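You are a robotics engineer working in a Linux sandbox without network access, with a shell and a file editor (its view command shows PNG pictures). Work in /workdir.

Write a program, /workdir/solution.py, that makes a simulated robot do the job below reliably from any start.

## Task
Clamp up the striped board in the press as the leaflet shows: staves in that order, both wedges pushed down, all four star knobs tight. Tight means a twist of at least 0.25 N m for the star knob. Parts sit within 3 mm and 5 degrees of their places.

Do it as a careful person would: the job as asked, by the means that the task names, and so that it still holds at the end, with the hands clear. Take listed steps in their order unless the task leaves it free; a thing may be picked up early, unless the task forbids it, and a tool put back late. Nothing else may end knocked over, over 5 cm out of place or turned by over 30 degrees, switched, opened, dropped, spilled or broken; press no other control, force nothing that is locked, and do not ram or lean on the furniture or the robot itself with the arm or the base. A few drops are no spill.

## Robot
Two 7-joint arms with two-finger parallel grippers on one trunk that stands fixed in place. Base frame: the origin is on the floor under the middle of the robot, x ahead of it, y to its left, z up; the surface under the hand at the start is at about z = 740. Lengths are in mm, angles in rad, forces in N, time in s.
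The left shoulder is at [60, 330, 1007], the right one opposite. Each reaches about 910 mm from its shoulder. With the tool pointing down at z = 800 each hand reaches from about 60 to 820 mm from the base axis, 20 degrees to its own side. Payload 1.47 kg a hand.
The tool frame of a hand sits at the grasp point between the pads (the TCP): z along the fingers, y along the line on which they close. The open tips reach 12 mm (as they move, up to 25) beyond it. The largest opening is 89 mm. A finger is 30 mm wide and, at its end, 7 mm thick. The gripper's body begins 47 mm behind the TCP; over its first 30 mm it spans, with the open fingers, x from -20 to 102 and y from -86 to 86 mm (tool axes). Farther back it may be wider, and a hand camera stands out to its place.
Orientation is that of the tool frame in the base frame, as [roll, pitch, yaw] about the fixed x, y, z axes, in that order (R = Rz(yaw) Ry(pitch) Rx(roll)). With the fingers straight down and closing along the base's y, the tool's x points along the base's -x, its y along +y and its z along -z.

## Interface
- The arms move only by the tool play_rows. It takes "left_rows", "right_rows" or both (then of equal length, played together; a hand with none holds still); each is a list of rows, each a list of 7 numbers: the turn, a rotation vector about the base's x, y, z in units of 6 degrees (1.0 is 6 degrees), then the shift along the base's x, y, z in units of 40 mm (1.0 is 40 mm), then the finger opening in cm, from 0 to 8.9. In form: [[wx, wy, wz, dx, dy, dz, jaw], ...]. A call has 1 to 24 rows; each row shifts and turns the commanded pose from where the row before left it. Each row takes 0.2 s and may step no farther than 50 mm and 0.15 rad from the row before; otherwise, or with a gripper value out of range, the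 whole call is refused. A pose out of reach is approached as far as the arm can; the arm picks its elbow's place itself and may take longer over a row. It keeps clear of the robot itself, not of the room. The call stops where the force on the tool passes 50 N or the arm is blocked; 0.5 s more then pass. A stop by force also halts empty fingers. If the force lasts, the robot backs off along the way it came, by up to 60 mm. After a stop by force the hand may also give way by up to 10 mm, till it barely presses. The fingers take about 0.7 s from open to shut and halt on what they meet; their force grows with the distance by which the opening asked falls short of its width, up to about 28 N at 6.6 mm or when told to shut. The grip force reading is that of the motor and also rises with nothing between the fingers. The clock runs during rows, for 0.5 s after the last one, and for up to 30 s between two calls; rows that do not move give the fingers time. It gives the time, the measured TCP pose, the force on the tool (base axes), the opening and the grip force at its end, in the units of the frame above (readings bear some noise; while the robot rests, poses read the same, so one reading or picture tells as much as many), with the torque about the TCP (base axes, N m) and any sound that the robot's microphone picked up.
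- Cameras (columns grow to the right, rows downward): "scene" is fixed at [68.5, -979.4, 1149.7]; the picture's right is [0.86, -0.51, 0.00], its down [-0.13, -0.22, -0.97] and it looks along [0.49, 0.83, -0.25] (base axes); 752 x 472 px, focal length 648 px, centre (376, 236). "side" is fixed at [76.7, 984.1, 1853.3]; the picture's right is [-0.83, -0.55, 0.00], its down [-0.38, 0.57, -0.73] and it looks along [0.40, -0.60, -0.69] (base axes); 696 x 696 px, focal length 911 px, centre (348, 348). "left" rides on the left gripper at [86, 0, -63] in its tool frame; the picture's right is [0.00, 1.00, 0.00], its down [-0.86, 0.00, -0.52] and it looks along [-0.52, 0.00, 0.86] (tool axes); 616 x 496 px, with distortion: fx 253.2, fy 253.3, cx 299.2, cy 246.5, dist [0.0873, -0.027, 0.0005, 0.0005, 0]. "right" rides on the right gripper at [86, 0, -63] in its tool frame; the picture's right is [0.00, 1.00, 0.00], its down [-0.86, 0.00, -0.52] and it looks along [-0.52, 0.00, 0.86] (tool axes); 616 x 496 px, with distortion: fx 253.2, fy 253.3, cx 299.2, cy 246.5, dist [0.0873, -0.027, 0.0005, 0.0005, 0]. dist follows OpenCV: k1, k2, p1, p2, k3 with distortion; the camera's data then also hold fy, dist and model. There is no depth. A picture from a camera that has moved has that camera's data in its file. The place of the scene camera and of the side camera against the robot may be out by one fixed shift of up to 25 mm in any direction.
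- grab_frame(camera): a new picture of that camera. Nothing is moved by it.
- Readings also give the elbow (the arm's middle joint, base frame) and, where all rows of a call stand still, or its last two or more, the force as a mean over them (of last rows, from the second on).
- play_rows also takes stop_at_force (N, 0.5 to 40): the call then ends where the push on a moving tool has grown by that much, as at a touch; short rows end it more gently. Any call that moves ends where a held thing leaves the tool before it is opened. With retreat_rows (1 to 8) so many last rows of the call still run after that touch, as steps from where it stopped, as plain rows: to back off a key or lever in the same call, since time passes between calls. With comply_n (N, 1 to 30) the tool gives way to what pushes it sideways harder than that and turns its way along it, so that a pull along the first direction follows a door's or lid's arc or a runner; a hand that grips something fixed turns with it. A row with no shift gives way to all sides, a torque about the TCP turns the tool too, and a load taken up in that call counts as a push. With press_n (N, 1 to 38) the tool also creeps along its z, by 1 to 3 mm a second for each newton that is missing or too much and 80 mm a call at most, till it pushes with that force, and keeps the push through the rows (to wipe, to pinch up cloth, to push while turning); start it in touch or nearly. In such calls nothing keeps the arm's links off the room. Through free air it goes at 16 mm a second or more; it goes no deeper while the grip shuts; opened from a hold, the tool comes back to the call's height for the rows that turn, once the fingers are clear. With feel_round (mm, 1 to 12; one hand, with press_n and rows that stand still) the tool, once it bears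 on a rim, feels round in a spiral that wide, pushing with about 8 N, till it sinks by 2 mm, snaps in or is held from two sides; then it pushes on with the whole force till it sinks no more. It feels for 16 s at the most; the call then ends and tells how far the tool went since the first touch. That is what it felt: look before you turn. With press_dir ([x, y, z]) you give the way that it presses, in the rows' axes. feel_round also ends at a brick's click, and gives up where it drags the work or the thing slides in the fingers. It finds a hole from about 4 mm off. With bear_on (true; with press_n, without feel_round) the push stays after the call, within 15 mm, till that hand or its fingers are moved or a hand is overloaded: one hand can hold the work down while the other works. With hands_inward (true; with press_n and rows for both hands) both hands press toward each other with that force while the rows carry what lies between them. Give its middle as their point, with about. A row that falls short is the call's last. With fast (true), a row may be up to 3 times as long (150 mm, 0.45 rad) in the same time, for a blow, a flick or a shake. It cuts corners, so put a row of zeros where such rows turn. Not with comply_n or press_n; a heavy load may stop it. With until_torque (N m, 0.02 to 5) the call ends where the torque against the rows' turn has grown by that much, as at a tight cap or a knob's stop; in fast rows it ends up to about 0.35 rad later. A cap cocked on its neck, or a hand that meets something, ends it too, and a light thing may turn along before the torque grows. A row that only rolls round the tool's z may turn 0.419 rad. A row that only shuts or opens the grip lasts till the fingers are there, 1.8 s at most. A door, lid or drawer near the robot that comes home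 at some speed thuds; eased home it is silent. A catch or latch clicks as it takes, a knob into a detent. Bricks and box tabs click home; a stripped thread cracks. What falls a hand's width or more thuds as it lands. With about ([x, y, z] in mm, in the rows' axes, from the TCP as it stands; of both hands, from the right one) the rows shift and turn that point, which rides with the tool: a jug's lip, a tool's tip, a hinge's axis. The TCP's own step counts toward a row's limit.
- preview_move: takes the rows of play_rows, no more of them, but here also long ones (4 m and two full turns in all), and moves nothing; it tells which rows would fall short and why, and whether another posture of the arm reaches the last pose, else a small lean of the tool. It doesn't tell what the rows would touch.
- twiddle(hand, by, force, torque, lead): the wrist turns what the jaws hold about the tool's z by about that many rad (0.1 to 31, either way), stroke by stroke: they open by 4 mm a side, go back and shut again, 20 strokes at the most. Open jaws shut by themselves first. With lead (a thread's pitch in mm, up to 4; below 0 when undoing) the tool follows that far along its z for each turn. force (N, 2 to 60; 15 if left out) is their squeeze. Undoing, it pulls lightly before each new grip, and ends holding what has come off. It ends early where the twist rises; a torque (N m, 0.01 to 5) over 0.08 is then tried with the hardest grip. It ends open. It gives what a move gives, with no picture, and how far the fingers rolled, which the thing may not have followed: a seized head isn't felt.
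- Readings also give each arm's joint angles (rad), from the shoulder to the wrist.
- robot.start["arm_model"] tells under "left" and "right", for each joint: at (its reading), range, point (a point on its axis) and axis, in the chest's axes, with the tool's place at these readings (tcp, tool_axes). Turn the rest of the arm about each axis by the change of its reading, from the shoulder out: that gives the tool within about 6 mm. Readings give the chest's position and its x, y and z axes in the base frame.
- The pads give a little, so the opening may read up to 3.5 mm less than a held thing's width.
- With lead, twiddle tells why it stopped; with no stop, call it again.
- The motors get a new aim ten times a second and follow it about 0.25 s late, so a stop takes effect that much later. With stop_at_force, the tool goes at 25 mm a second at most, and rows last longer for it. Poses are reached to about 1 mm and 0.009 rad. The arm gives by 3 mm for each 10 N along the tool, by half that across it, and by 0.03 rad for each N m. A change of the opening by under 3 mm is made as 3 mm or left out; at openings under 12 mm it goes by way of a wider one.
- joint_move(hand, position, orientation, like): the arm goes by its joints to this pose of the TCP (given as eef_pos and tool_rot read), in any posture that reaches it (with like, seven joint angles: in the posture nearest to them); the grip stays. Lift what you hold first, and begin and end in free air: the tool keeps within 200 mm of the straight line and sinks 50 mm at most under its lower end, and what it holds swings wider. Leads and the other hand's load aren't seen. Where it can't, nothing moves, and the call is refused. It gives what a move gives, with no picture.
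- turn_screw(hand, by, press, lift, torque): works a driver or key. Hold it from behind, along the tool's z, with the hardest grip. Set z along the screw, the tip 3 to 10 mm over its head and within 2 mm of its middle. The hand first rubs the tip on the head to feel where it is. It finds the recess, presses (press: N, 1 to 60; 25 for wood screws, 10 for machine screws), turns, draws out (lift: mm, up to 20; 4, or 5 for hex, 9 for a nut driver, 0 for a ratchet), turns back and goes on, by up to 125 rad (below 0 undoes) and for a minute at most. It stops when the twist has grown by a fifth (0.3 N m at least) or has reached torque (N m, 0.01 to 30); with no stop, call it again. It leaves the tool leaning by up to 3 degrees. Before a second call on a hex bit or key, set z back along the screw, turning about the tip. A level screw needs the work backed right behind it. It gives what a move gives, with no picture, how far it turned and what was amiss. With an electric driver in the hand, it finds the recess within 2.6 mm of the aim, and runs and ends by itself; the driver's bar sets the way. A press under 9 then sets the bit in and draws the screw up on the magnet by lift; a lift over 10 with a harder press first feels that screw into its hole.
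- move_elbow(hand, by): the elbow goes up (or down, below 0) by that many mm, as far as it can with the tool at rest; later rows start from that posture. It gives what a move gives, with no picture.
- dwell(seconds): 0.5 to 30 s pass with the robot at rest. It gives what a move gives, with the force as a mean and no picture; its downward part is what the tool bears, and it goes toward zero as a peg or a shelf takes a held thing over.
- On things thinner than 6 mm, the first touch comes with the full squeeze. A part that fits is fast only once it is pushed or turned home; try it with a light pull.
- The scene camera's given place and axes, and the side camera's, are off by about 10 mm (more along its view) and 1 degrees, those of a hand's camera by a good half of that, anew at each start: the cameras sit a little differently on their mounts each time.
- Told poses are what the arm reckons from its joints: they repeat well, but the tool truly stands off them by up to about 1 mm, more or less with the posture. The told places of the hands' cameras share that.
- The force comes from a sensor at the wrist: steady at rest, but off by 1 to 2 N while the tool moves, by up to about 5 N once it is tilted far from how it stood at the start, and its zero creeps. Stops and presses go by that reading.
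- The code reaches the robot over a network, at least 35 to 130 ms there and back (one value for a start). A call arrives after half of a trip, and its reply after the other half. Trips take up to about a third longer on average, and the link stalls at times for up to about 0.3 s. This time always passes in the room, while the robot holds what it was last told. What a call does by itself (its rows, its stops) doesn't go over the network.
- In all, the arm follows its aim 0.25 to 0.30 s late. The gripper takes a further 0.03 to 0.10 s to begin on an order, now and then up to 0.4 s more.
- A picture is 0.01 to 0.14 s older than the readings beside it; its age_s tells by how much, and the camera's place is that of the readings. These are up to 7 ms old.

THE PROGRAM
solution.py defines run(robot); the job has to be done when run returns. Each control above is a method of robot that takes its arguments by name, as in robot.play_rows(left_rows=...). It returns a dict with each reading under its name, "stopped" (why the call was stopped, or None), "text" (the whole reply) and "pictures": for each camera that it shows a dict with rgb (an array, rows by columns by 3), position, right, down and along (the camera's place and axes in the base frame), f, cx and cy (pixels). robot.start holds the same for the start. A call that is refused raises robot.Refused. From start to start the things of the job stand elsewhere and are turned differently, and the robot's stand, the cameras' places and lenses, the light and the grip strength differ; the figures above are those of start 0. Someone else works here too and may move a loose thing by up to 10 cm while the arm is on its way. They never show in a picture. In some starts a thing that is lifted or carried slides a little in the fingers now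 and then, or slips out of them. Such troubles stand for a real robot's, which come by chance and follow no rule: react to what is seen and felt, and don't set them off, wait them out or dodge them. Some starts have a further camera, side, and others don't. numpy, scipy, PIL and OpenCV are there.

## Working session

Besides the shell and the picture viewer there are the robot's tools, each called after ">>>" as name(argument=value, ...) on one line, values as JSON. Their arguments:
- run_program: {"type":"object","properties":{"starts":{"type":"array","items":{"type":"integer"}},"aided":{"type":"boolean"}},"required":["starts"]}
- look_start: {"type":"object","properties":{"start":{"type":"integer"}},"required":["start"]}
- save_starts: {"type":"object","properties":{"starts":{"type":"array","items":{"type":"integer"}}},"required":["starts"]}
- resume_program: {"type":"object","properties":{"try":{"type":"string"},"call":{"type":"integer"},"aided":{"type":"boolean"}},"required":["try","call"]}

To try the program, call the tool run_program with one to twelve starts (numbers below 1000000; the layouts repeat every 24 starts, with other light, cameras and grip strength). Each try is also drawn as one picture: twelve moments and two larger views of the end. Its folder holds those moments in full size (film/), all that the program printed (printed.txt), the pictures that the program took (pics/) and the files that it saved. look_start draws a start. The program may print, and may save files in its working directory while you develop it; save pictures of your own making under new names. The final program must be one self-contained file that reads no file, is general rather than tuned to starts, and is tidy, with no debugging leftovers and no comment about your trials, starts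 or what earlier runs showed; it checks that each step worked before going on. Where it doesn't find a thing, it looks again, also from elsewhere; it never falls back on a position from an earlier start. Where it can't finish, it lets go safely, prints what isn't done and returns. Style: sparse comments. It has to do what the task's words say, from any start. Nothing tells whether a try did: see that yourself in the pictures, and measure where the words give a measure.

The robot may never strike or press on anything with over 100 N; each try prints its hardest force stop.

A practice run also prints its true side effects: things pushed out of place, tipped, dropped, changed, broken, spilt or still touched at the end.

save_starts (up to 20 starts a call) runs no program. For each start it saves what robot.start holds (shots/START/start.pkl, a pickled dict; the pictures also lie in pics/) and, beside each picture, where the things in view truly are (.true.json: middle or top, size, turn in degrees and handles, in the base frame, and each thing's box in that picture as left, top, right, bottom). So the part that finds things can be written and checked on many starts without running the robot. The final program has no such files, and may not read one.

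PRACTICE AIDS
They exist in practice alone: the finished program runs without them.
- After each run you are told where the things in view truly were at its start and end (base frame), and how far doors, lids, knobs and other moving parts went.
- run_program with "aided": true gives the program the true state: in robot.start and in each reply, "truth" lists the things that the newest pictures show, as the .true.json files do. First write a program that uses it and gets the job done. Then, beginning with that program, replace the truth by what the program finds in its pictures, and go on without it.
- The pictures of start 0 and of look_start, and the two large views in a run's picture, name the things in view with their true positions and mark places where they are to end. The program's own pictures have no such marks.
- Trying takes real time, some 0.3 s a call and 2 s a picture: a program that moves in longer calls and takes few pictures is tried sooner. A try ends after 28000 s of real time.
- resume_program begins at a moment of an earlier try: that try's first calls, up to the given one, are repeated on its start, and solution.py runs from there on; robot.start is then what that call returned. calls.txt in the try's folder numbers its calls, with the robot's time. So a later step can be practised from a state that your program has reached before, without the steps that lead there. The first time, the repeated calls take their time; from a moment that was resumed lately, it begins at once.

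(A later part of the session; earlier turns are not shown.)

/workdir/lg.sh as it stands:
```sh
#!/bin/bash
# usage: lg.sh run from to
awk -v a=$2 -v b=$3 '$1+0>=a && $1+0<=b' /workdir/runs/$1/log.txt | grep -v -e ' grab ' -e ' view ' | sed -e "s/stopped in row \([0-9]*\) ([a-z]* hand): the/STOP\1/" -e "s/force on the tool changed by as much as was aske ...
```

```bash
cd /workdir; grep -n TROUBLE runs/032_start3{16,18,21,22}/log.txt | cut -c1-150; grep -l "did not close" runs/0[12]*/log.txt runs/032*/log.txt; grep -H " pressed " runs/0[12]*/log.txt runs/032*/log.txt | awk '$5>1.7' | cut -c1-100
```

```text
runs/032_start316/log.txt:118:  65  122.7 TROUBLE the walnut is not in its place
runs/032_start316/log.txt:150:  84  152.6 TROUBLE the walnut is not in its place
runs/032_start316/log.txt:185: 106  187.1 TROUBLE the walnut is not in its place
runs/032_start316/log.txt:217: 125  218.0 TROUBLE the walnut is not in its place
runs/032_start316/log.txt:250: 145  250.6 TROUBLE the walnut is not in its place
runs/032_start316/log.txt:282: 164  280.6 TROUBLE the walnut is not in its place
runs/032_start318/log.txt:128:  71  130.4 TROUBLE the stave came down on something
runs/032_start318/log.txt:179: 101  175.5 TROUBLE the walnut slipped out
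runs/032_start318/log.txt:442: 261  409.9 TROUBLE the padauk is not in its place
runs/032_start322/log.txt:234: 137  225.3 TROUBLE the fingers did not close on the walnut
runs/032_start322/log.txt:578: 348  560.9 TROUBLE the hand fell short
runs/010_start16/log.txt
runs/011_start2/log.txt
runs/017_start58/log.txt
runs/019_start132/log.txt
runs/019_start133/log.txt
runs/019_start134/log.txt
runs/019_start135/log.txt
runs/022_start157/log.txt
runs/022_start159/log.txt
runs/022_start166/log.txt
runs/023_start174/log.txt
runs/023_start182/log.txt
runs/023_start187/log.txt
runs/024_start236/log.txt
runs/024_start240/log.txt
runs/032_start322/log.txt
runs/023_start182/log.txt: 345  545.3 pressed 2.80 [-3.1  0.4  5.6]
runs/023_start187/log.txt: 440  734.0 pressed 2.90 [-2.4  0.4  4. ]
runs/023_start187/log.txt: 452  758.1 pressed 2.90 [-3.9  0.   4.8]
runs/032_start318/log.txt: 963 1580.4 pressed 3.00 [-0.8 -0.2  0.4]
runs/032_start318/log.txt: 968 1591.0 pressed 2.60 [-0.6 -0.6 -0.1]
```

```bash
cd /workdir; for d in runs/031_start3*; do echo "== $d"; cat $d/printed.txt | cut -c1-120; done; cat src/d_plan.py | sed -n 1,183p
```

```text
== runs/031_start312
The board is clamped up.
== runs/031_start313
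The board is clamped up.
== runs/031_start314
put on a back knob: the knob cannot be set in its place as it is held
The board is clamped up.
== runs/031_start315
lay stave 7 (walnut): the walnut cannot be set in its place as it is held
The board is clamped up.
== runs/031_start316
lay stave 1 (walnut): the walnut is not in its place
lay stave 2 (ash): the fingers did not close on the ash
The board is clamped up.
== runs/031_start317
The board is clamped up.
== runs/031_start318
lay stave 1 (walnut): the walnut slipped out
lay stave 1 (walnut): the walnut is not in its place
lay a bar: the fingers did not close on the bar
push the wedges down again: the wedge is not down
push the wedges down again: the wedge is not down
push the wedges down again: the wedge is not down
The board is clamped up.
== runs/031_start319
The board is clamped up.
== runs/031_start320
The board is clamped up.
== runs/031_start321
lay stave 1 (walnut): the fingers did not close on the walnut
The board is clamped up.
== runs/031_start322
lay stave 2 (ash): the fingers did not close on the ash
lay stave 2 (ash): the ash slipped out
lay stave 7 (walnut): the walnut slipped out
set a wedge: the hand fell short
The board is clamped up.
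== runs/031_start323
The board is clamped up.
from c_arm import *
# ---------------------------------------------------------------- planning

def clearance(poses, shape, things):
    """For each pose of the shape, its least distance from the things and the table, up to 20 mm."""
    boxes = np.asarray(poses)[:, None] @ shape.box_poses
    turns, centres, halves = boxes[..., :3, :3], boxes[..., :3, 3], shape.box_halves
    least = np.minimum((centres[..., 2] - (abs(turns[..., 2, :]) * halves).sum(-1)).min(1) - TABLE, 20)
    for thing in things:
        for box, half in zip(thing.pose @ thing.kind.shape.box_poses, thing.kind.shape.box_halves):
            offset = (centres - box[:3, 3]) @ box[:3, :3]
            extent = (abs(box[:3, :3].T @ turns) @ halves[..., None])[..., 0]
            n, m = np.nonzero((abs(offset) - half - extent).max(-1) < 20)
            if len(n):
                own = np.swapaxes(box[:3, :3].T @ turns[n, m], 1, 2)
                crossed = np.cross(own[:, :, None], np.eye(3)).reshape(-1, 9, 3)
                crossed /= norm(crossed, axis=2, keepdims=True) + 1e-6
                axes = np.concatenate([np.broadcast_to(np.eye(3), own.shape), own, crossed], 1)
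                gaps = (abs(axes @ offset[n, m][..., None]) - abs(axes @ np.swapaxes(own, 1, 2)) @ halves[m][..., None])[..., 0]
                np.minimum.at(least, n, (gaps - abs(axes) @ half).max(1))
    return least


TILTS = rad(np.array([0, 4, 8, 12, 16, 20, 25, 30, 35, 40, 45, 50, 55]))
PAD_X, PAD_BACK = (a.ravel() for a in np.meshgrid(np.linspace(-15, 15, 16), np.linspace(0, 40, 21)))


def grasp(kind, up, closing, tilt, depth, offset=0.0):
    """A tool pose in the thing's frame, with the pads' lowest corner at a depth under the thing's top."""
    ahead = np.cross(up, closing)
    z = np.sin(tilt) * ahead - np.cos(tilt) * up
    pad_z = finger_reach(grip_width(kind, closing)) - PAD_BACK
    low, forward = pad_z * np.cos(tilt) - PAD_X * np.sin(tilt), pad_z * np.sin(tilt) + PAD_X * np.cos(tilt)
    under = low - low.max() + depth
    middle = forward[(under >= 0) & (under <= 12)].mean()
    origin = up * (abs(up) @ kind.half - depth + low.max()) + ahead * (offset - middle)
    return frame(np.array([np.cross(closing, z), closing, z]).T, origin)


def grip_width(kind, closing):
    return 38.0 if kind is KNOB else 2 * abs(closing) @ kind.half


def square_grasps(kind, pose):
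    """Grasps of an upright thing: (tool poses in its frame, widths, costs)."""
    up, long = np.eye(3)[2] * np.sign(pose[2, 2]), kind.long
    closings = circle(0, 0, 0, 1, 36) if kind is KNOB else circle(0, 0, 0, 1, 4)[1::2]
    depths = {8: 2, 13: 0.6, 18: 0} if long else {12: 3, 18: 0} if kind is KNOB else {22: 0}
    poses, widths, costs = [], [], []
    for closing in closings:
        for tilt in TILTS:
            for depth, depth_cost in depths.items():
                for offset in (-70, -50, -25, 0, 8, 16, 24, 40, 60) if long else (0,):
                    G = grasp(kind, up, closing, tilt, depth + 4 * np.sin(tilt) * long * (depth < 18), offset)
                    cost = 7 * tilt + 8 * ramp(tilt, 0.55, 0.85) * (kind is KNOB) + depth_cost + 0.05 * abs(offset)
                    if long:
                        end = apply(inv(G @ CAMERA), np.cross(up, closing) * kind.half[0] + up * 11)
                        cost += 5 * ramp(-end[1] / max(end[2], 1), 0.72, 0.9)
                    poses.append(G), widths.append(grip_width(kind, closing)), costs.append(cost)
    return np.array(poses), np.array(widths), np.array(costs)


def turning_grasps(kind, pose):
    """Grasps of a toppled thing, with the tilts that a quarter turn in the fingers calls for."""
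    vertical, (x, y, z) = pose[2, :3], np.eye(3)
    up = levelled(pose)[2, :3].round()
    if kind.long:
        sides = product((z, -z), (y, -y)) if up[0] else [(up, z), (up, -z)]
        choices = product(sides, (-20, -15, 0), (13, 17), (-30, 0, 30))
    else:
        closings, depths = ([x, -x] if up[1] else [y, -y]), (14, 19, 24)
        if kind is KNOB and vertical[2] < -0.95:
            closings, depths = circle(0, 0, 0, 1, 12), (19,)
        elif kind is KNOB:
            across = np.cross(vertical, z) / norm(vertical[:2])
            up, closings, depths = vertical, [across, -across], (24, 29)
        choices = product(product([up], closings), (-20, -15, 0, 15, 30, 45, 70), depths, (-10, -5, 0, 5, 10))
    poses, widths, costs = [], [], []
    for (up, closing), tilt, depth, offset in choices:
        middle = 5 * np.cross(up, closing)[2] * (kind is KNOB)
        poses.append(grasp(kind, up, closing, rad(tilt), depth, middle + offset)), widths.append(grip_width(kind, closing))
        costs.append(abs(tilt + 20) / 40 + abs(offset) / kind.half[0] * 3 - depth / 8)
    return np.array(poses), np.array(widths), np.array(costs)


def rough_grasps(kind, pose):
    """Grasps with level fingers round a thing that lies askew, good only for lifting it to the table."""
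    poses, widths, costs = [], [], []
    for yaw in heading(pose[:3, 0]) + rad(np.arange(0, 360, 180 if kind.long else 20)):
        for offset in range(-60, 61, 15) if kind.long else (-6, 0, 6):
            level = flat(*pose[:3, 3], yaw) @ flat(offset, 0, offset * pose[2, 0] * np.cos(yaw - heading(pose[:3, 0])) * kind.long)
            points = apply(inv(flat(*pose[:3, 3], yaw)) @ pose, kind.corners * (not kind.long, 1, 1))
            low, high = points.min(0), points.max(0)
            box = Kind(kind.name, kind.shape, (high - low) / 2)
            for tilt, share in product(rad(np.array((0, 20, 40))), (0.55, 0.8)):
                G = grasp(box, np.eye(3)[2], np.eye(3)[1], tilt, min(share * (high - low)[2] + 2, 32))
                poses.append(inv(pose) @ level @ frame(p=(low + high) / 2) @ G), widths.append((high - low)[1])
                costs.append(3 * tilt + abs(offset) * (0.04 if kind.long else 0.2) - 6 * share + widths[-1] / 5)
    return np.array(poses), np.array(widths), np.array(costs)


def strain(arm, tools):
    """The cost of working at these tool poses, for being near the arm's limits."""
    cost = 0.12 * np.maximum(arm.stretch(tools) - 615, 0) + 3 * np.maximum(abs(arm.twist(tools)) - 2, 0)
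    aside = abs(wrap(heading(tools[..., :3, 2]) - arm.bearing(tools))) * ramp(tools[..., 2, 2], -0.75, -0.4)
    return np.where(arm.reaches(tools), cost + 3 * aside ** 2, np.inf)


def crowding(tools, opening, things):
    room = clearance(tools, hand_shape(opening), things)
    return np.where(room > 1.2, 2 * np.maximum(3.5 - room, 0), np.inf)


class Picks:
    """The ways in which an arm can take hold of a thing, each with the opening to come down with."""

    def __init__(self, arm, thing, others, rough=False):
        self.arm, self.thing, self.others, self.rough = arm, thing, others, rough
        poses, widths, costs = (rough_grasps if rough else turning_grasps if thing.toppled else square_grasps)(thing.kind, thing.pose)
        costs = costs + strain(arm, thing.pose @ poses)
        ok = np.isfinite(costs)
        poses, widths, costs = poses[ok], widths[ok], costs[ok]
        extra, openings = np.full(len(costs), np.inf), np.zeros(len(costs))
        for width in set(np.ceil(widths / 2) * 2):
            for play, play_cost in ((20, 0), (12, 0.7), (7, 2.5)):
                i = np.flatnonzero((np.ceil(widths / 2) * 2 == width) & (extra > play_cost))
                if len(i):
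                    cost = crowding(thing.pose @ poses[i], width + play, others) + play_cost
                    better = cost < extra[i]
                    extra[i[better]], openings[i[better]] = cost[better], width + play
        ok = np.isfinite(extra)
        self.poses, self.widths, self.openings, self.costs = poses[ok], widths[ok], openings[ok], (costs + extra)[ok]

    def plan(self, goals):
        """The cheapest pick that also sets the thing on one of the goals, which are (pose, cost), or None."""
        best = best_put(self.arm, self.thing.kind, self.poses, self.widths, self.costs, goals, self.others)
        if best:
            cost, i, goal = best
            return Plan(self, cost, i, goals)


def best_put(arm, kind, holds, widths, costs, goals, others):
    """Of the holds (tool poses in the thing's frame) and the goals, the best pair: (cost, hold's index, thing's pose)."""
    if not len(holds):
        return None
    poses = np.array([pose @ twin for pose, _ in goals for twin in kind.twins])
    tools = poses[:, None] @ holds
    total = np.repeat([cost for _, cost in goals], len(kind.twins))[:, None] + costs + strain(arm, tools)
    if kind is KNOB:
        total -= 0.3 * arm.twist(tools)
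    order = np.argsort(total, axis=None)[:min(np.isfinite(total).sum(), 2400)]
    best = None
    for start in range(0, len(order), 150):
        g, i = np.unravel_index(order[start:start + 150], total.shape)
        if best and best[0] <= total[g[0], i[0]]:
            break
        cost = total[g, i] + crowding(tools[g, i], widths[i].max() + 3, others)
        k = cost.argmin()
        if cost[k] < (best[0] if best else np.inf):
            best = cost[k], i[k], poses[g[k]]
    return best


class Plan:
    def __init__(self, picks, cost, i, goals):
        self.arm, self.thing, self.rough, self.cost, self.goals, self.final = picks.arm, picks.thing, picks.rough, cost, goals, True
        self.hold, self.width, self.opening = picks.poses[i], picks.widths[i], picks.openings[i]

    @property
    def tool(self):
        return self.thing.pose @ self.hold


def cheapest(plans):
    return min(filter(None, plans), key=lambda plan: plan.cost, default=None)


def spacing(a, b):
    """Roughly how far the long axes of two things are apart."""
    p, q = (apply(thing.pose, np.linspace(-1, 1, 9)[:, None] * (thing.kind.half[0], 0, 0)) for thing in (a, b))
    return norm(p[:, None] - q, axis=2).min()
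```

```bash
cd /workdir; ./lg.sh 032_start322 122 150; echo; ./lg.sh 032_start322 335 362
```

```text
 122 205.5 . l 10 <651.0 -0.5 783.0 y-0.0 t0.1> F [-1.1 0. 0.2] T -0.05 0.00 0.00 g 60.1 J0.5,0.9,-0.0,1.2,0.0,1.0,0.5 {'saf': 7} STOP10 force; the commanded pose now lies on the row's line,
 122 205.5 pushed 0.26 [-1.1 0. 0.2]
 123 206.3 . l 1 <647.6 -0.1 783.1 y-0.0 t0.1> F [-0.2 0.1 0. ] T -0.02 -0.04 0.00 g 60.1 J0.5,0.9,-0.0,1.2,0.0,1.0,0.5 
 124 208.5 . l 4 <647.5 0.2 843.2 y-0.0 t0.1> F [-0.2 0.2 -0.1] T -0.04 -0.03 -0.01 g 60.1 J0.5,0.8,-0.0,1.2,0.0,1.1,0.5 
 125 209.4 . l 1 <647.2 0.4 843.8 y-0.0 t0.1> F [0. 0.4 0. ] T -0.07 -0.01 -0.01 g 60.1 J0.5,0.8,-0.0,1.2,0.0,1.1,0.5 
 126 209.4 confirm padauk 0.83 0.83 [0.1 0.4 0.4] 0.01
 126 209.4 STEP 4 lay stave 4 (walnut)
 126 209.4 plan left walnut True 5.14 <711.4 304.3 751.0 | 0.0 0.0 88.1> <710.5 280.3 779.0 y-91.9 t0.0> 32.00 <646.4 -0.1 769.0 | 0.0 0.0 90.0>
 126 209.4 travel left 875.95 0 <710.5 280.3 876.0 y-91.9 t0.0>
 127 211.1 . l 2 <647.2 0.2 876.3 y-0.0 t0.1> F [-0.2 0.1 -0.3] T -0.01 -0.04 -0.01 g 60.1 J0.5,0.8,-0.0,1.1,0.0,1.2,0.5 
 128 215.3 . l 14 <710.8 281.1 876.0 y-92.0 t0.1> F [-0.1 0.2 0.3] T -0.03 -0.02 0.00 g 88.7 J-0.1,0.7,0.2,1.3,-0.2,1.2,-1.4 
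 129 216.1 . l 1 <710.8 281.1 876.0 y-92.0 t0.1> F [-0.2 0.3 0.1] T -0.04 -0.03 0.00 g 88.7 J-0.1,0.7,0.2,1.3,-0.2,1.2,-1.4 
 130 216.1 update walnut 0.95 <710.3 304.4 751.0 | 0.0 0.0 88.0> [-1.1 0.1 0. ]
 130 216.1 update walnut 0.95 <900.5 336.7 751.0 | 0.0 0.0 94.3> [-0.6 -1.6 0. ]
 130 216.1 update ash 0.93 <753.8 278.4 751.0 | 0.0 0.0 90.2> [-0.3 -1.1 0. ]
 131 217.4 . l 2 <709.9 280.5 828.4 y-91.9 t0.3> F [ 0. -0.1 -0.1] T 0.00 -0.01 0.00 g 31.6 J-0.1,0.8,0.2,1.3,-0.2,1.1,-1.4 
 132 218.4 . l 2 <709.8 281.5 812.7 y-92.0 t0.4> F [-0.1 0.2 0.2] T -0.04 -0.02 0.00 g 31.6 J-0.1,0.8,0.2,1.3,-0.2,1.0,-1.4 
 133 219.2 . l 1 <709.4 280.4 812.6 y-92.0 t0.3> F [-0.2 0.2 0. ] T -0.04 -0.03 0.00 g 31.6 J-0.1,0.8,0.2,1.4,-0.2,1.0,-1.4 
 133 219.2 settle [ 0.1 -0.2 -0.4] [ 0. -0.5 -0.1]
 134 221.3 . l 7 <709.5 279.8 778.6 y-92.0 t0.2> F [-0.1 0.2 1.2] T -0.04 -0.02 0.00 g 31.6 J-0.1,0.8,0.2,1.4,-0.2,0.9,-1.4 {'saf': 6} 
 135 222.7 . l 1 <709.3 280.0 778.3 y-92.0 t0.2> F [-0.1 0.5 0.1] T -0.08 -0.02 0.00 g 0.0 J-0.1,0.8,0.2,1.4,-0.2,0.9,-1.4 
 135 222.7 gap 0.00 18.00
 136 223.9 . l 1 <709.4 280.0 778.5 y-92.0 t0.2> F [0.2 0.5 0.4] T -0.07 -0.01 0.00 g 31.9 J-0.1,0.8,0.2,1.4,-0.2,0.9,-1.4 
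 137 225.3 . l 4 <709.1 280.2 838.5 y-92.0 t0.3> F [-0.2 0. 0. ] T -0.01 -0.04 -0.01 g 31.9 J-0.1,0.8,0.2,1.3,-0.2,1.1,-1.4 
 137 225.3 TROUBLE the fingers did not close on the walnut
 137 225.3 STEP 4 lay stave 4 (walnut)
 137 225.3 dropped walnut <710.3 304.4 751.0 | 0.0 0.0 88.0>
 137 225.3 travel left 910.00 0 <670.3 306.0 910.0 y-72.3 t15.0>
 138 226.8 . l 3 <709.5 279.7 910.0 y-92.0 t0.4> F [0.1 0.2 0.5] T -0.03 0.00 -0.01 g 31.9 J-0.1,0.7,0.2,1.2,-0.2,1.2,-1.4 
 139 228.4 . l 5 <670.3 305.8 909.4 y-72.2 t14.9> F [-0.3 0.1 -0.3] T -0.03 -0.06 0.00 g 88.7 J-0.3,0.5,0.3,1.6,0.1,1.0,-1.4 
 140 229.2 . l 1 <670.5 305.8 909.2 y-72.3 t14.9> F [-0.2 0.1 -0.3] T -0.03 -0.05 0.00 g 88.7 J-0.3,0.5,0.3,1.6,0.1,1.0,-1.4 
 141 229.2 travel left 910.00 0 <670.3 306.0 910.0 y-2.3 t15.0>
 142 232.3 . l 12 <670.2 305.5 909.4 y-2.4 t15.2> F [-0.4 0.4 -0.1] T -0.08 -0.06 -0.03 g 88.7 J0.0,0.3,-0.0,1.8,-0.0,0.7,0.0 
 143 233.2 . l 1 <670.2 305.3 909.4 y-2.4 t15.2> F [-0.4 0.4 0. ] T -0.07 -0.06 -0.03 g 88.7 J0.0,0.3,-0.0,1.8,-0.0,0.7,0.0 
 144 233.2 travel left 910.00 0 <670.3 306.0 910.0 y67.7 t15.0>
 145 236.3 . l 12 <670.2 305.7 909.5 y67.6 t15.2> F [-0.2 0.3 0.2] T -0.06 -0.02 -0.01 g 88.7 J0.4,0.5,-0.3,1.6,-0.1,1.0,1.4 
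 146 237.1 . l 1 <670.2 305.7 909.5 y67.5 t15.2> F [-0.1 0.3 0.2] T -0.06 -0.01 -0.01 g 88.7 J0.4,0.5,-0.3,1.6,-0.1,1.0,1.4 
 147 237.1 located walnut 0.93 <675.0 358.0 750.7 | -0.0 0.0 -92.4>
 147 237.1 plan left walnut True 1.90 <675.0 358.0 750.7 | -0.0 0.0 -92.4> <676.0 382.0 768.7 y87.6 t0.0> 40.00 <646.4 -0.1 769.0 | 0.0 0.0 90.0>
 147 237.1 travel left 910.00 0 <676.0 382.0 865.7 y87.6 t0.0>
 148 242.9 . l 7 <675.7 381.2 865.0 y87.2 t0.3> F [-0.3 0.2 0.4] T -0.03 -0.06 0.00 g 88.7 J0.1,0.6,-0.3,1.5,0.2,1.1,1.3 
 149 243.7 . l 1 <675.7 381.2 865.3 y87.2 t0.4> F [-0.1 0.3 0.4] T -0.05 -0.01 0.00 g 88.7 J0.1,0.6,-0.3,1.5,0.2,1.1,1.3 
 150 243.7 update ash 0.92 <753.9 279.0 751.0 | 0.0 0.0 90.1> [0.2 0.6 0. ]
 150 243.7 update walnut 0.96 <674.8 358.5 750.7 | 0.0 0.0 -92.3> [-0.2 0.5 0. ]

 335 535.7 . r 6 <551.0 -0.8 824.5 y0.0 t45.2> F [0.1 0. 0.1] T -0.03 0.05 0.00 g 23.9 J0.3,0.9,0.8,1.9,1.3,-1.0,-1.0 {'saf': 4} 
 336 538.8 . r 20 <559.9 -0.8 823.6 y0.0 t45.1> F [-0.9 0.1 0.3] T -0.02 0.15 -0.03 g 23.9 J0.3,0.9,0.8,1.8,1.3,-1.0,-1.0 {'saf': 4} STOP13 force; the commanded pose now lies on the row's li
 336 538.8 felt <-1.1 -0.2 0.0 | 0.0 0.0 0.0>
 337 540.5 . r 5 <558.3 41.0 841.7 y0.0 t45.2> F [0.4 0.4 0. ] T -0.06 0.06 -0.05 g 23.9 J0.4,0.9,0.8,1.6,1.4,-1.1,-1.1 
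 338 541.3 . r 1 <558.6 41.7 838.9 y0.2 t45.2> F [0.4 0.1 0.3] T -0.02 0.08 -0.01 g 23.9 J0.4,0.9,0.8,1.6,1.4,-1.1,-1.1 
 338 541.3 settle [0.3 0.3 0.7] [0.2 0.3 0. ]
 339 543.9 . r 10 <559.3 41.3 823.6 y0.0 t45.2> F [ 0.4 -0.2 0.5] T 0.00 0.12 0.03 g 23.9 J0.4,1.0,0.8,1.6,1.4,-1.1,-1.1 {'saf': 4} 
 339 543.9 lower [ 1. -0.1 0.4]
 340 546.5 . r 10 <560.0 41.7 813.7 y-0.2 t45.4> F [-0.9 -0.9 6.6] T -0.05 0.07 -0.08 g 23.9 J0.4,1.0,0.7,1.6,1.4,-1.1,-1.1 {'saf': 8} 
 340 546.5 wedge [0.2 0.3 2.5]
 341 548.4 . r 1 <560.0 41.7 813.5 y-0.2 t45.3> F [0.3 0.2 0.4] T -0.03 0.05 -0.02 g 36.0 J0.4,1.0,0.7,1.6,1.4,-1.1,-1.1 
 342 549.8 . r 4 <559.5 41.3 865.1 y-0.2 t45.3> F [0.4 0.2 0.9] T -0.04 0.13 -0.04 g 36.0 J0.4,0.9,0.8,1.6,1.5,-1.1,-1.2 
 342 549.8 travel right 908.00 0 <568.5 -68.2 908.0 y0.0 t0.0>
 343 550.9 . r 2 <560.2 40.7 909.1 y-0.2 t45.3> F [0.5 0.2 0.6] T -0.05 0.09 -0.02 g 36.0 J0.4,0.8,0.8,1.5,1.6,-1.1,-1.3 
 344 552.3 . r 0 <559.4 41.3 909.3 y-0.1 t45.4> F [0.1 0. 0.7] T -0.02 0.07 -0.01 g 36.0 J0.8,0.7,0.2,1.5,1.9,-0.8,-1.4 {'hand': 'right', 'by': 300} 
 345 554.3 . r 8 <567.5 -54.7 907.6 y0.2 t5.7> F [0.6 0.1 0. ] T -0.04 0.09 -0.01 g 88.7 J0.4,1.2,0.7,0.4,2.4,-1.5,-2.5 right hand out of reach, approached as far as the arm can: row 7 (row 
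 346 555.1 . r 1 <567.2 -55.7 907.5 y0.2 t5.6> F [0.2 0. 0.5] T -0.02 0.03 0.00 g 88.7 J0.4,1.2,0.7,0.4,2.4,-1.5,-2.5 right hand out of reach, approached as far as the arm can: row 1 (row 1:
 346 555.1 travel right 1000.00 0 <410.0 -609.9 1000.0 y-34.4 t0.0>
 347 556.6 . r 19 <566.1 -55.7 920.1 y0.2 t6.1> F [0.6 0.2 0.8] T -0.05 0.09 -0.01 g 88.7 J0.3,1.2,1.2,0.5,2.0,-1.6,-2.4 right hand out of reach, approached as far as the arm can: row 1 (row
 348 560.9 . r 0 <410.2 -610.5 1000.2 y-34.2 t0.2> F [ 0.4 -0.3 0.3] T 0.04 0.07 -0.01 g 88.7 J-0.8,-0.1,0.1,2.0,0.0,1.2,-0.1 {'hand': 'right', 'position': [410.1581265590536, -610.095942562
 348 560.9 TROUBLE the hand fell short
 348 560.9 STEP 9 set a wedge
 348 560.9 DONE
```

```bash
cd /workdir; ./lg.sh 032_start318 250 285 | cut -c1-150; ./lg.sh 032_start318 60 110 | cut -c1-170
```

```text
 250 392.2 . l 1 <612.4 26.7 813.2 y-90.1 t0.2> F [-0.2 -0.2 -1.5] T 0.02 -0.03 0.00 g 16.1 J0.5,0.7,0.0,1.5,-0.0,1.0,-1.1 
 250 392.2 settle [-0.3 -0.3 -0. ] [-0.2 -0.3 0. ]
 251 395.7 . l 13 <613.2 26.8 788.5 y-90.1 t0.1> F [ 0.1 -0.4 -0.4] T -0.02 0.01 0.00 g 16.1 J0.5,0.7,0.0,1.5,-0.0,0.9,-1.1 {'saf': 3} STOP13 force; t
 251 395.7 lower [ 0.5 -0.2 1.3]
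 252 396.8 . l 1 <613.2 26.8 788.5 y-90.1 t0.1> F [ 0.1 -0.4 -0.5] T 0.07 0.02 0.00 g 19.2 J0.5,0.7,0.0,1.5,-0.0,0.9,-1.1 
 253 397.8 . l 2 <612.6 26.8 822.7 y-90.1 t0.1> F [-0.2 0. -0.4] T 0.01 -0.02 0.00 g 19.2 J0.5,0.7,0.0,1.5,-0.0,1.0,-1.1 
 253 397.8 travel left 823.50 0 <583.6 50.1 820.0 y-0.2 t0.0>
 254 401.7 . l 15 <584.5 50.4 820.2 y-0.0 t0.3> F [-0.1 -0.5 -0.8] T 0.08 -0.02 0.01 g 0.0 J0.7,0.6,-0.2,1.7,0.2,0.9,0.4 
 255 402.6 . l 1 <584.4 50.5 815.9 y-0.1 t0.4> F [-0.3 -0.1 -0.5] T 0.02 -0.04 0.00 g 0.0 J0.7,0.6,-0.2,1.7,0.2,0.9,0.4 
 255 402.6 settle [-0.1 0.3 -0.1] [0.1 0.2 0.7]
 256 404.4 . l 6 <583.9 50.7 785.6 y-0.1 t0.4> F [ 0.1 -0.4 -0.8] T 0.07 0.02 0.00 g 0.0 J0.7,0.7,-0.2,1.7,0.2,0.8,0.4 {'saf': 6} 
 257 405.9 . l 7 <593.8 50.0 785.9 y-0.1 t0.3> F [-0.2 -0.5 -0.5] T 0.08 -0.04 -0.01 g 0.0 J0.7,0.7,-0.3,1.6,0.2,0.9,0.3 {'saf': 8} STOP4 force; the c
 257 405.9 pushed 25.23 [-0.2 -0.5 -0.5]
 258 406.8 . l 1 <589.8 50.5 785.6 y-0.1 t0.3> F [-0.1 -0.3 -0.5] T 0.04 -0.02 0.00 g 0.0 J0.7,0.7,-0.3,1.7,0.2,0.8,0.3 
 259 409.0 . l 4 <589.7 50.3 844.7 y-0.1 t0.3> F [-0.2 -0.3 -0.7] T 0.05 -0.03 0.00 g 0.0 J0.7,0.6,-0.3,1.6,0.2,1.0,0.4 
 260 409.9 . l 1 <589.9 50.3 845.0 y-0.1 t0.3> F [-0.3 -0.4 -0.7] T 0.06 -0.04 -0.01 g 0.0 J0.7,0.6,-0.3,1.6,0.2,1.0,0.4 
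 261 409.9 confirm padauk 0.13 0.34 [-1.7 -0.8 -5.1] 0.02
 261 409.9 TROUBLE the padauk is not in its place
 261 409.9 STEP 5 lay stave 5 (padauk)
 261 409.9 dropped padauk <639.4 49.1 763.9 | -0.8 1.1 89.8>
 261 409.9 travel left 910.00 0 <603.4 66.6 910.0 y44.2 t15.0>
 262 411.4 . l 3 <588.9 51.2 908.8 y-0.1 t0.3> F [-0.2 -0.4 -0.6] T 0.08 -0.03 0.00 g 0.0 J0.7,0.5,-0.3,1.6,0.2,1.1,0.4 
 263 413.6 . l 8 <604.6 66.9 909.1 y44.2 t15.1> F [-0.2 -0.4 -0.5] T 0.07 -0.04 0.00 g 88.8 J0.9,0.5,-0.5,1.6,-0.0,1.0,1.3 
 264 414.5 . l 1 <604.6 67.0 909.1 y44.2 t15.1> F [-0.2 -0.4 -0.4] T 0.07 -0.04 0.00 g 88.8 J0.9,0.5,-0.5,1.6,-0.0,1.0,1.3 
 265 414.5 travel left 910.00 0 <603.4 66.6 910.0 y-25.8 t15.0>
 266 417.7 . l 12 <604.2 67.3 909.2 y-25.8 t15.3> F [ 0.4 -0.2 -0.6] T 0.01 0.03 0.00 g 88.8 J0.7,0.3,-0.2,1.9,0.1,0.7,-0.1 
 267 418.5 . l 1 <604.3 67.4 909.2 y-25.7 t15.3> F [ 0. -0.3 -0.9] T 0.03 -0.03 0.01 g 88.8 J0.7,0.3,-0.2,1.9,0.1,0.7,-0.1 
 268 418.5 travel left 910.00 0 <603.4 66.6 910.0 y-95.8 t15.0>
 269 421.7 . l 12 <604.6 67.3 909.5 y-95.9 t15.4> F [-0.1 -0.5 -0.6] T 0.05 -0.01 0.01 g 88.8 J0.3,0.4,0.1,1.6,0.3,1.0,-1.4 
 270 422.6 . l 1 <604.4 67.2 909.2 y-95.8 t15.4> F [-0.3 -0.5 -0.8] T 0.04 -0.04 0.01 g 88.8 J0.3,0.4,0.1,1.6,0.3,1.0,-1.4 
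 271 422.6 located padauk 0.94 <622.2 51.4 768.1 | 0.0 0.0 90.5>
 271 422.6 travel left 910.00 0 <593.7 50.1 816.6 y-0.2 t0.0>
 272 429.6 . l 17 <594.0 51.0 816.4 y-0.1 t0.4> F [-0.3 0. -1. ] T 0.00 -0.05 0.01 g 60.0 J0.7,0.6,-0.3,1.6,0.2,0.9,0.4 
 273 430.4 . l 1 <593.7 50.6 812.5 y-0.1 t0.5> F [ 0. -0.5 -0.7] T 0.07 0.00 0.00 g 60.0 J0.7,0.6,-0.3,1.6,0.2,0.9,0.4 
 274 431.3 . l 1 <594.2 50.4 812.0 y-0.1 t0.1> F [-0.2 -0.3 -0.8] T 0.05 -0.03 0.00 g 60.0 J0.7,0.6,-0.2,1.6,0.2,0.9,0.4 
 274 431.3 settle [-0.3 0.2 -0.6] [ 0.1 -0.2 0. ]
 275 433.1 . l 6 <594.9 50.2 782.0 y-0.1 t0.1> F [-0.5 0. 0.3] T -0.01 -0.02 0.00 g 60.0 J0.7,0.7,-0.2,1.6,0.2,0.8,0.4 {'saf': 6} 
 276 434.8 . l 5 <615.0 49.7 782.3 y-0.2 t0.1> F [-1.1 -0.1 0.4] T 0.01 -0.05 -0.03 g 60.0 J0.6,0.7,-0.2,1.5,0.2,0.9,0.3 {'saf': 8} 
 277 437.1 . l 10 <618.4 49.9 782.3 y0.0 t0.2> F [-1.3 -0.1 -0.4] T 0.03 -0.01 0.03 g 60.0 J0.6,0.8,-0.2,1.5,0.2,0.9,0.3 {'saf': 7} STOP8 force; the c
 277 437.1 pushed 0.63 [-1.3 -0.1 -0.4]
 278 437.9 . l 1 <614.8 50.3 782.3 y-0.1 t0.2> F [ 0. -0.1 -0.6] T 0.02 0.00 0.00 g 60.0 J0.6,0.7,-0.2,1.5,0.2,0.9,0.3 
 279 439.6 . l 4 <614.9 50.2 841.8 y-0.1 t0.2> F [-0.3 -0.2 -1. ] T 0.04 -0.04 0.00 g 60.0 J0.7,0.7,-0.2,1.5,0.2,1.0,0.4 
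 280 440.4 . l 1 <614.7 50.1 841.9 y-0.1 t0.2> F [-0.2 -0.2 -1. ] T 0.04 -0.03 0.00 g 60.0 J0.7,0.7,-0.2,1.5,0.2,1.0,0.4 
 281 440.4 confirm padauk 0.67 0.83 [-0.4 -0.3 0.3] 0.07
 281 440.4 STEP 6 lay stave 6 (ash)
 281 440.4 drag left ash <810.2 314.9 751.0 | 0.0 0.0 84.3> <840.8 311.8 774.5 y-5.7 t25.0> 40 [-89.6 9. 0. ]
 281 440.4 travel left 868.26 0 <826.0 313.3 868.3 y-5.7 t25.0>
 282 459.8 . l 1 <614.6 50.1 867.8 y-0.1 t0.2> F [-0.2 -0.5 -0.4] T 0.08 -0.03 0.01 g 60.0 J0.7,0.6,-0.2,1.5,0.2,1.1,0.4 
 283 462.6 . l 10 <827.3 314.3 869.1 y-5.7 t24.9> F [ 0. -0.5 -0.6] T 0.07 -0.04 0.04 g 88.8 J0.1,0.9,-0.2,1.2,0.3,0.7,-0.2 
 284 463.4 . l 1 <827.1 314.1 868.7 y-5.7 t24.8> F [-0.1 -0.4 -0.8] T 0.04 -0.06 0.03 g 88.8 J0.1,0.9,-0.2,1.2,0.3,0.7,-0.2 
 285 463.4 update ash 0.94 <809.9 315.2 751.0 | 0.0 0.0 84.6> [-0.3 0.3 0. ]
 60 117.4 . l 1 <695.6 72.1 803.7 y89.9 t0.3> F [ 0. -0.3 -1.1] T 0.10 0.01 0.00 g 18.0 J0.4,0.9,0.0,1.1,0.0,1.1,2.0 
 61 118.3 . l 1 <696.0 73.5 803.0 y89.9 t0.3> F [-0.6 -0.1 -1. ] T 0.08 -0.09 0.00 g 18.0 J0.4,0.9,0.0,1.1,0.0,1.1,1.9 
 61 118.3 settle [ 0.1 0.6 -0.1] [ 0. -0.1 -0.4]
 62 120.1 . l 8 <696.1 72.5 797.1 y89.6 t0.7> F [-0.1 -0.5 -0.6] T 0.12 -0.01 0.00 g 18.0 J0.4,1.0,0.0,1.1,0.0,1.1,1.9 {'saf': 3} STOP6 force; the commanded pose now lies
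 62 120.1 lower [ 0.2 -0.4 10. ]
 63 121.0 . l 1 <695.9 79.3 803.0 y90.2 t0.5> F [-0.2 -0.2 -0.4] T 0.08 -0.03 0.00 g 18.0 J0.4,0.9,-0.0,1.1,0.0,1.1,2.0 
 64 121.9 . l 1 <696.3 77.7 803.0 y90.1 t0.1> F [-0.2 -0.1 -0.7] T 0.06 -0.03 0.00 g 18.0 J0.4,0.9,-0.0,1.1,0.0,1.1,1.9 
 65 122.7 . l 1 <695.7 78.4 803.4 y89.8 t0.1> F [-0.3 -0.2 -0.7] T 0.08 -0.05 -0.01 g 18.0 J0.4,0.9,-0.0,1.1,0.0,1.1,1.9 
 65 122.7 settle [-0.2 0.1 0.3] [-0.1 0.2 0.2]
 66 124.5 . l 8 <696.3 78.5 797.2 y89.6 t0.2> F [ 0.3 -0.5 0.1] T 0.01 0.04 0.00 g 18.0 J0.4,0.9,-0.0,1.1,0.0,1.1,1.9 {'saf': 3} STOP6 force; the commanded pose now lies 
 66 124.5 lower [ 0.4 0.2 10.1]
 67 125.6 . l 1 <695.1 70.8 802.9 y90.2 t0.1> F [-0.1 0.1 -1. ] T 0.02 -0.02 0.00 g 18.0 J0.4,1.0,-0.0,1.1,0.0,1.1,2.0 
 68 126.5 . l 1 <696.0 71.4 802.9 y90.2 t0.1> F [-0.2 -0.2 -0.7] T 0.07 -0.02 0.00 g 18.0 J0.4,1.0,-0.0,1.1,0.0,1.1,2.0 
 69 127.3 . l 1 <696.1 71.3 803.9 y89.7 t0.1> F [-0.3 -0.1 -0.7] T 0.05 -0.04 0.00 g 18.0 J0.4,1.0,-0.0,1.1,0.0,1.1,2.0 
 69 127.3 settle [0.2 0.2 0.8] [-0.4 0.4 0.1]
 70 129.3 . l 8 <696.6 71.1 795.5 y89.5 t0.6> F [ 0.1 -0.3 -0.8] T 0.09 0.01 -0.01 g 18.0 J0.4,1.0,0.0,1.1,0.0,1.1,1.9 {'saf': 3} STOP7 force; the commanded pose now lies
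 70 129.3 lower [ 0.7 -0. 8.4]
 71 130.4 . l 2 <695.8 71.5 821.5 y89.6 t0.1> F [ 0.1 -0.1 -0.5] T 0.07 0.00 0.00 g 18.0 J0.4,0.9,-0.0,1.1,0.0,1.1,1.9 
 71 130.4 TROUBLE the stave came down on something
 71 130.4 STEP 1 lay stave 1 (walnut)
 71 130.4 travel left 857.10 0 <421.3 -102.2 829.1 y-29.9 t0.1>
 72 131.5 . l 2 <695.3 71.4 857.7 y89.5 t0.2> F [-0.2 -0.5 -1.2] T 0.13 -0.02 0.01 g 18.0 J0.4,0.9,-0.0,1.0,0.0,1.2,1.9 
 73 135.7 . l 18 <421.7 -102.8 829.5 y-29.8 t0.3> F [-0.7 -0.2 -0.9] T 0.01 -0.13 0.00 g 18.0 J0.5,0.5,0.4,1.8,-0.3,0.9,0.5 
 74 136.6 . l 1 <422.1 -102.5 829.4 y-29.7 t0.3> F [-0.4 -0.1 -0.5] T 0.00 -0.10 0.01 g 18.0 J0.5,0.5,0.4,1.8,-0.3,0.9,0.5 
 75 136.6 hold 0.38 <0.1 -0.1 -0.0 | 0.0 -0.0 0.0> 0.38 <1.5 -0.1 0.1 | 0.0 -0.4 0.1> 
 75 136.6 local press 0.77 60.07 <0.4 -0.4 0.0 | 0.0 0.0 0.0>
 76 137.8 . l 1 <421.9 -102.1 799.2 y-29.7 t0.3> F [-0.1 -0.6 -0.7] T 0.07 -0.05 0.00 g 18.0 J0.5,0.6,0.4,1.8,-0.3,0.8,0.6 
 77 138.7 . l 1 <422.3 -102.4 793.6 y-29.7 t0.3> F [-0.2 -0.4 -0.7] T 0.05 -0.07 0.00 g 18.0 J0.5,0.6,0.4,1.8,-0.3,0.8,0.6 
 77 138.7 settle [ 0.1 -0.2 0.5] [ 0.3 -0.5 -0.5]
 78 141.7 . l 11 <422.7 -102.6 769.3 y-29.7 t0.3> F [-0.8 -0.2 0.1] T 0.06 -0.15 0.01 g 18.0 J0.5,0.6,0.4,1.8,-0.3,0.7,0.6 {'saf': 3} STOP11 force; the commanded pose now
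 78 141.7 lower [ 0.5 -0.4 2.2]
 79 142.8 . l 1 <422.7 -102.6 769.3 y-29.7 t0.3> F [-0.7 -0.5 -0.4] T 0.08 -0.10 0.00 g 36.0 J0.5,0.6,0.4,1.8,-0.3,0.7,0.6 
 80 144.0 . l 3 <421.8 -101.7 819.3 y-29.7 t0.3> F [-0.2 -0.1 -0.5] T 0.03 -0.03 0.00 g 36.0 J0.5,0.5,0.4,1.8,-0.3,0.8,0.5 
 80 144.0 dropped walnut <400.0 -90.0 751.0 | 0.0 0.0 -30.0>
 80 144.0 travel left 910.00 0 <374.8 -58.9 910.0 y19.0 t15.0>
 81 145.5 . l 4 <422.5 -101.8 910.3 y-29.7 t0.3> F [-0.2 -0.3 -0.3] T 0.06 -0.02 0.01 g 36.0 J0.5,0.4,0.5,1.7,-0.2,1.0,0.5 
 82 147.7 . l 8 <375.5 -58.4 910.1 y19.2 t15.0> F [ 0.1 -0.5 -0.2] T 0.08 0.00 0.02 g 88.8 J0.6,0.1,0.3,2.1,-0.4,0.9,1.6 
 83 148.6 . l 1 <375.5 -58.6 910.1 y19.1 t15.0> F [ 0. -0.4 -0.2] T 0.07 0.00 0.02 g 88.8 J0.6,0.1,0.3,2.1,-0.4,0.9,1.6 
 84 148.6 travel left 910.00 0 <374.8 -58.9 910.0 y-51.0 t15.0>
 85 151.8 . l 12 <375.0 -58.3 910.0 y-50.9 t15.1> F [ 0.2 -0.3 -0.3] T 0.03 0.02 0.00 g 88.8 J0.5,0.0,0.4,2.3,-0.0,0.6,0.0 
 86 152.6 . l 1 <375.4 -58.7 910.1 y-50.9 t15.1> F [ 0.1 -0.2 -0.3] T 0.02 0.00 0.01 g 88.8 J0.5,0.0,0.4,2.3,-0.0,0.6,0.0 
 87 152.6 travel left 910.00 0 <374.8 -58.9 910.0 y-121.0 t15.0>
 88 155.8 . l 12 <375.4 -58.4 910.2 y-120.9 t15.1> F [ 0.1 -0.6 -0.5] T 0.08 0.02 -0.01 g 88.8 J0.4,0.1,0.4,2.1,0.3,0.9,-1.5 
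 89 156.7 . l 1 <375.4 -58.4 910.1 y-120.8 t15.1> F [ 0.1 -0.7 -0.5] T 0.10 0.03 -0.02 g 88.8 J0.4,0.1,0.4,2.1,0.3,0.9,-1.5 
 90 156.7 located walnut 0.89 <357.1 -65.7 750.7 | 0.0 0.0 -30.0>
 90 156.7 plan left walnut True 1.90 <446.5 -200.0 751.0 | 0.0 0.0 157.8> <468.7 -209.0 769.0 y-22.2 t0.0> 40.00 <711.2 49.7 769.0 | 0.0 0.0 89.8>
 90 156.7 travel left 910.00 0 <468.7 -209.0 866.0 y-22.2 t0.0>
 91 164.7 . l 17 <469.5 -208.8 866.5 y-22.4 t0.1> F [ 0.3 -0.5 0.2] T 0.07 0.03 0.01 g 88.8 J0.9,0.8,0.1,1.1,-0.1,1.2,0.6 
 92 165.6 . l 1 <469.2 -208.8 866.4 y-22.4 t0.1> F [-0.1 -0.4 -0.1] T 0.07 -0.02 0.00 g 88.8 J0.9,0.8,0.1,1.1,-0.1,1.2,0.6 
 93 165.6 update walnut 0.85 <445.8 -201.0 751.0 | 0.0 0.0 157.7> [-0.7 -1.1 0. ]
 93 165.6 update walnut 0.92 <356.4 -64.6 750.7 | 0.0 0.0 -29.9> [-0.7 1.1 0. ]
 94 167.1 . l 2 <468.5 -209.6 818.7 y-22.4 t0.2> F [-0.5 -0.5 -0.4] T 0.08 -0.09 0.00 g 40.1 J0.9,0.9,0.1,1.2,-0.1,1.1,0.6 
 95 168.1 . l 2 <468.5 -209.7 803.7 y-22.4 t0.3> F [-0.2 -0.5 0.3] T 0.07 -0.04 0.00 g 40.1 J0.9,0.9,0.1,1.2,-0.1,1.1,0.6 
 96 168.9 . l 1 <468.2 -209.8 802.8 y-22.4 t0.2> F [-0.2 -0.6 0.1] T 0.09 -0.04 0.00 g 40.3 J0.9,0.9,0.1,1.2,-0.1,1.1,0.6 
 97 169.9 . l 1 <469.0 -210.9 802.5 y-22.4 t0.4> F [-0.2 -0.4 0. ] T 0.06 -0.03 0.00 g 40.1 J0.9,0.9,0.1,1.1,-0.1,1.1,0.6 
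 98 170.8 . l 1 <468.9 -210.8 802.3 y-22.4 t0.5> F [-0.3 -0.3 0.1] T 0.04 -0.05 0.00 g 40.1 J0.9,0.9,0.1,1.1,-0.1,1.1,0.6 
 98 170.8 settle [ 0. -0.7 -0.7] [-0.1 0.5 0.8]
 99 172.8 . l 7 <469.2 -209.7 768.4 y-22.1 t0.2> F [-0.2 -0.7 0. ] T 0.10 -0.04 0.00 g 40.1 J0.9,1.0,0.1,1.2,-0.1,1.0,0.6 {'saf': 6} 
 100 174.1 . l 1 <469.2 -209.8 768.8 y-22.1 t0.1> F [-0.4 -1. 0.5] T 0.07 -0.06 -0.01 g 18.0 J0.9,1.0,0.1,1.2,-0.1,1.0,0.6 
 100 174.1 gap 18.00 18.00
 101 175.5 . l 3 <468.8 -209.3 798.0 y-22.1 t0.2> F [-0.4 -0.7 -0.2] T 0.11 -0.06 0.00 g 0.0 J0.9,0.9,0.1,1.2,-0.1,1.1,0.6 STOP3 held thing left the tool
 101 175.5 TROUBLE the walnut slipped out
 101 175.5 STEP 1 lay stave 1 (walnut)
 101 175.5 dropped walnut <445.5 -200.2 780.2 | -0.1 -0.1 157.9>
 101 175.5 travel left 910.00 0 <422.0 -167.9 910.0 y16.0 t15.0>
 102 177.0 . l 4 <467.7 -209.6 909.4 y-22.1 t0.2> F [-0.4 -0.7 -0.4] T 0.12 -0.04 -0.01 g 0.0 J0.9,0.8,0.1,1.0,-0.1,1.3,0.6 
 103 179.0 . l 7 <422.6 -168.1 910.3 y16.1 t14.8> F [-0.3 -0.5 -0.5] T 0.08 -0.07 0.01 g 88.8 J1.1,0.5,-0.1,1.6,-0.2,1.0,1.4 
 104 179.9 . l 1 <422.7 -168.2 910.1 y16.1 t14.8> F [-0.2 -0.5 -0.5] T 0.09 -0.06 0.02 g 88.8 J1.1,0.5,-0.1,1.6,-0.2,1.0,1.4 
 105 179.9 travel left 910.00 0 <422.0 -167.9 910.0 y-54.0 t15.0>
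 106 183.1 . l 12 <422.7 -167.6 910.3 y-54.1 t15.1> F [-0.2 -0.6 -0.4] T 0.07 -0.05 0.03 g 88.8 J0.8,0.4,0.2,1.8,-0.1,0.7,0.1 
 107 183.9 . l 1 <422.7 -167.7 910.3 y-54.0 t15.1> F [-0.3 -0.6 -0.4] T 0.07 -0.07 0.03 g 88.8 J0.8,0.4,0.2,1.8,-0.1,0.7,0.1 
 108 183.9 travel left 910.00 0 <422.0 -167.9 910.0 y-124.0 t15.0>
 109 187.1 . l 12 <422.3 -168.4 910.3 y-124.0 t15.1> F [-0.5 -1. -0.5] T 0.12 -0.06 0.00 g 88.8 J0.5,0.5,0.5,1.6,0.0,1.0,-1.3 
 110 188.0 . l 1 <422.4 -168.1 910.1 y-123.9 t15.1> F [-0.5 -0.9 -0.6] T 0.11 -0.06 0.00 g 88.8 J0.5,0.5,0.5,1.6,0.0,1.0,-1.3 
```

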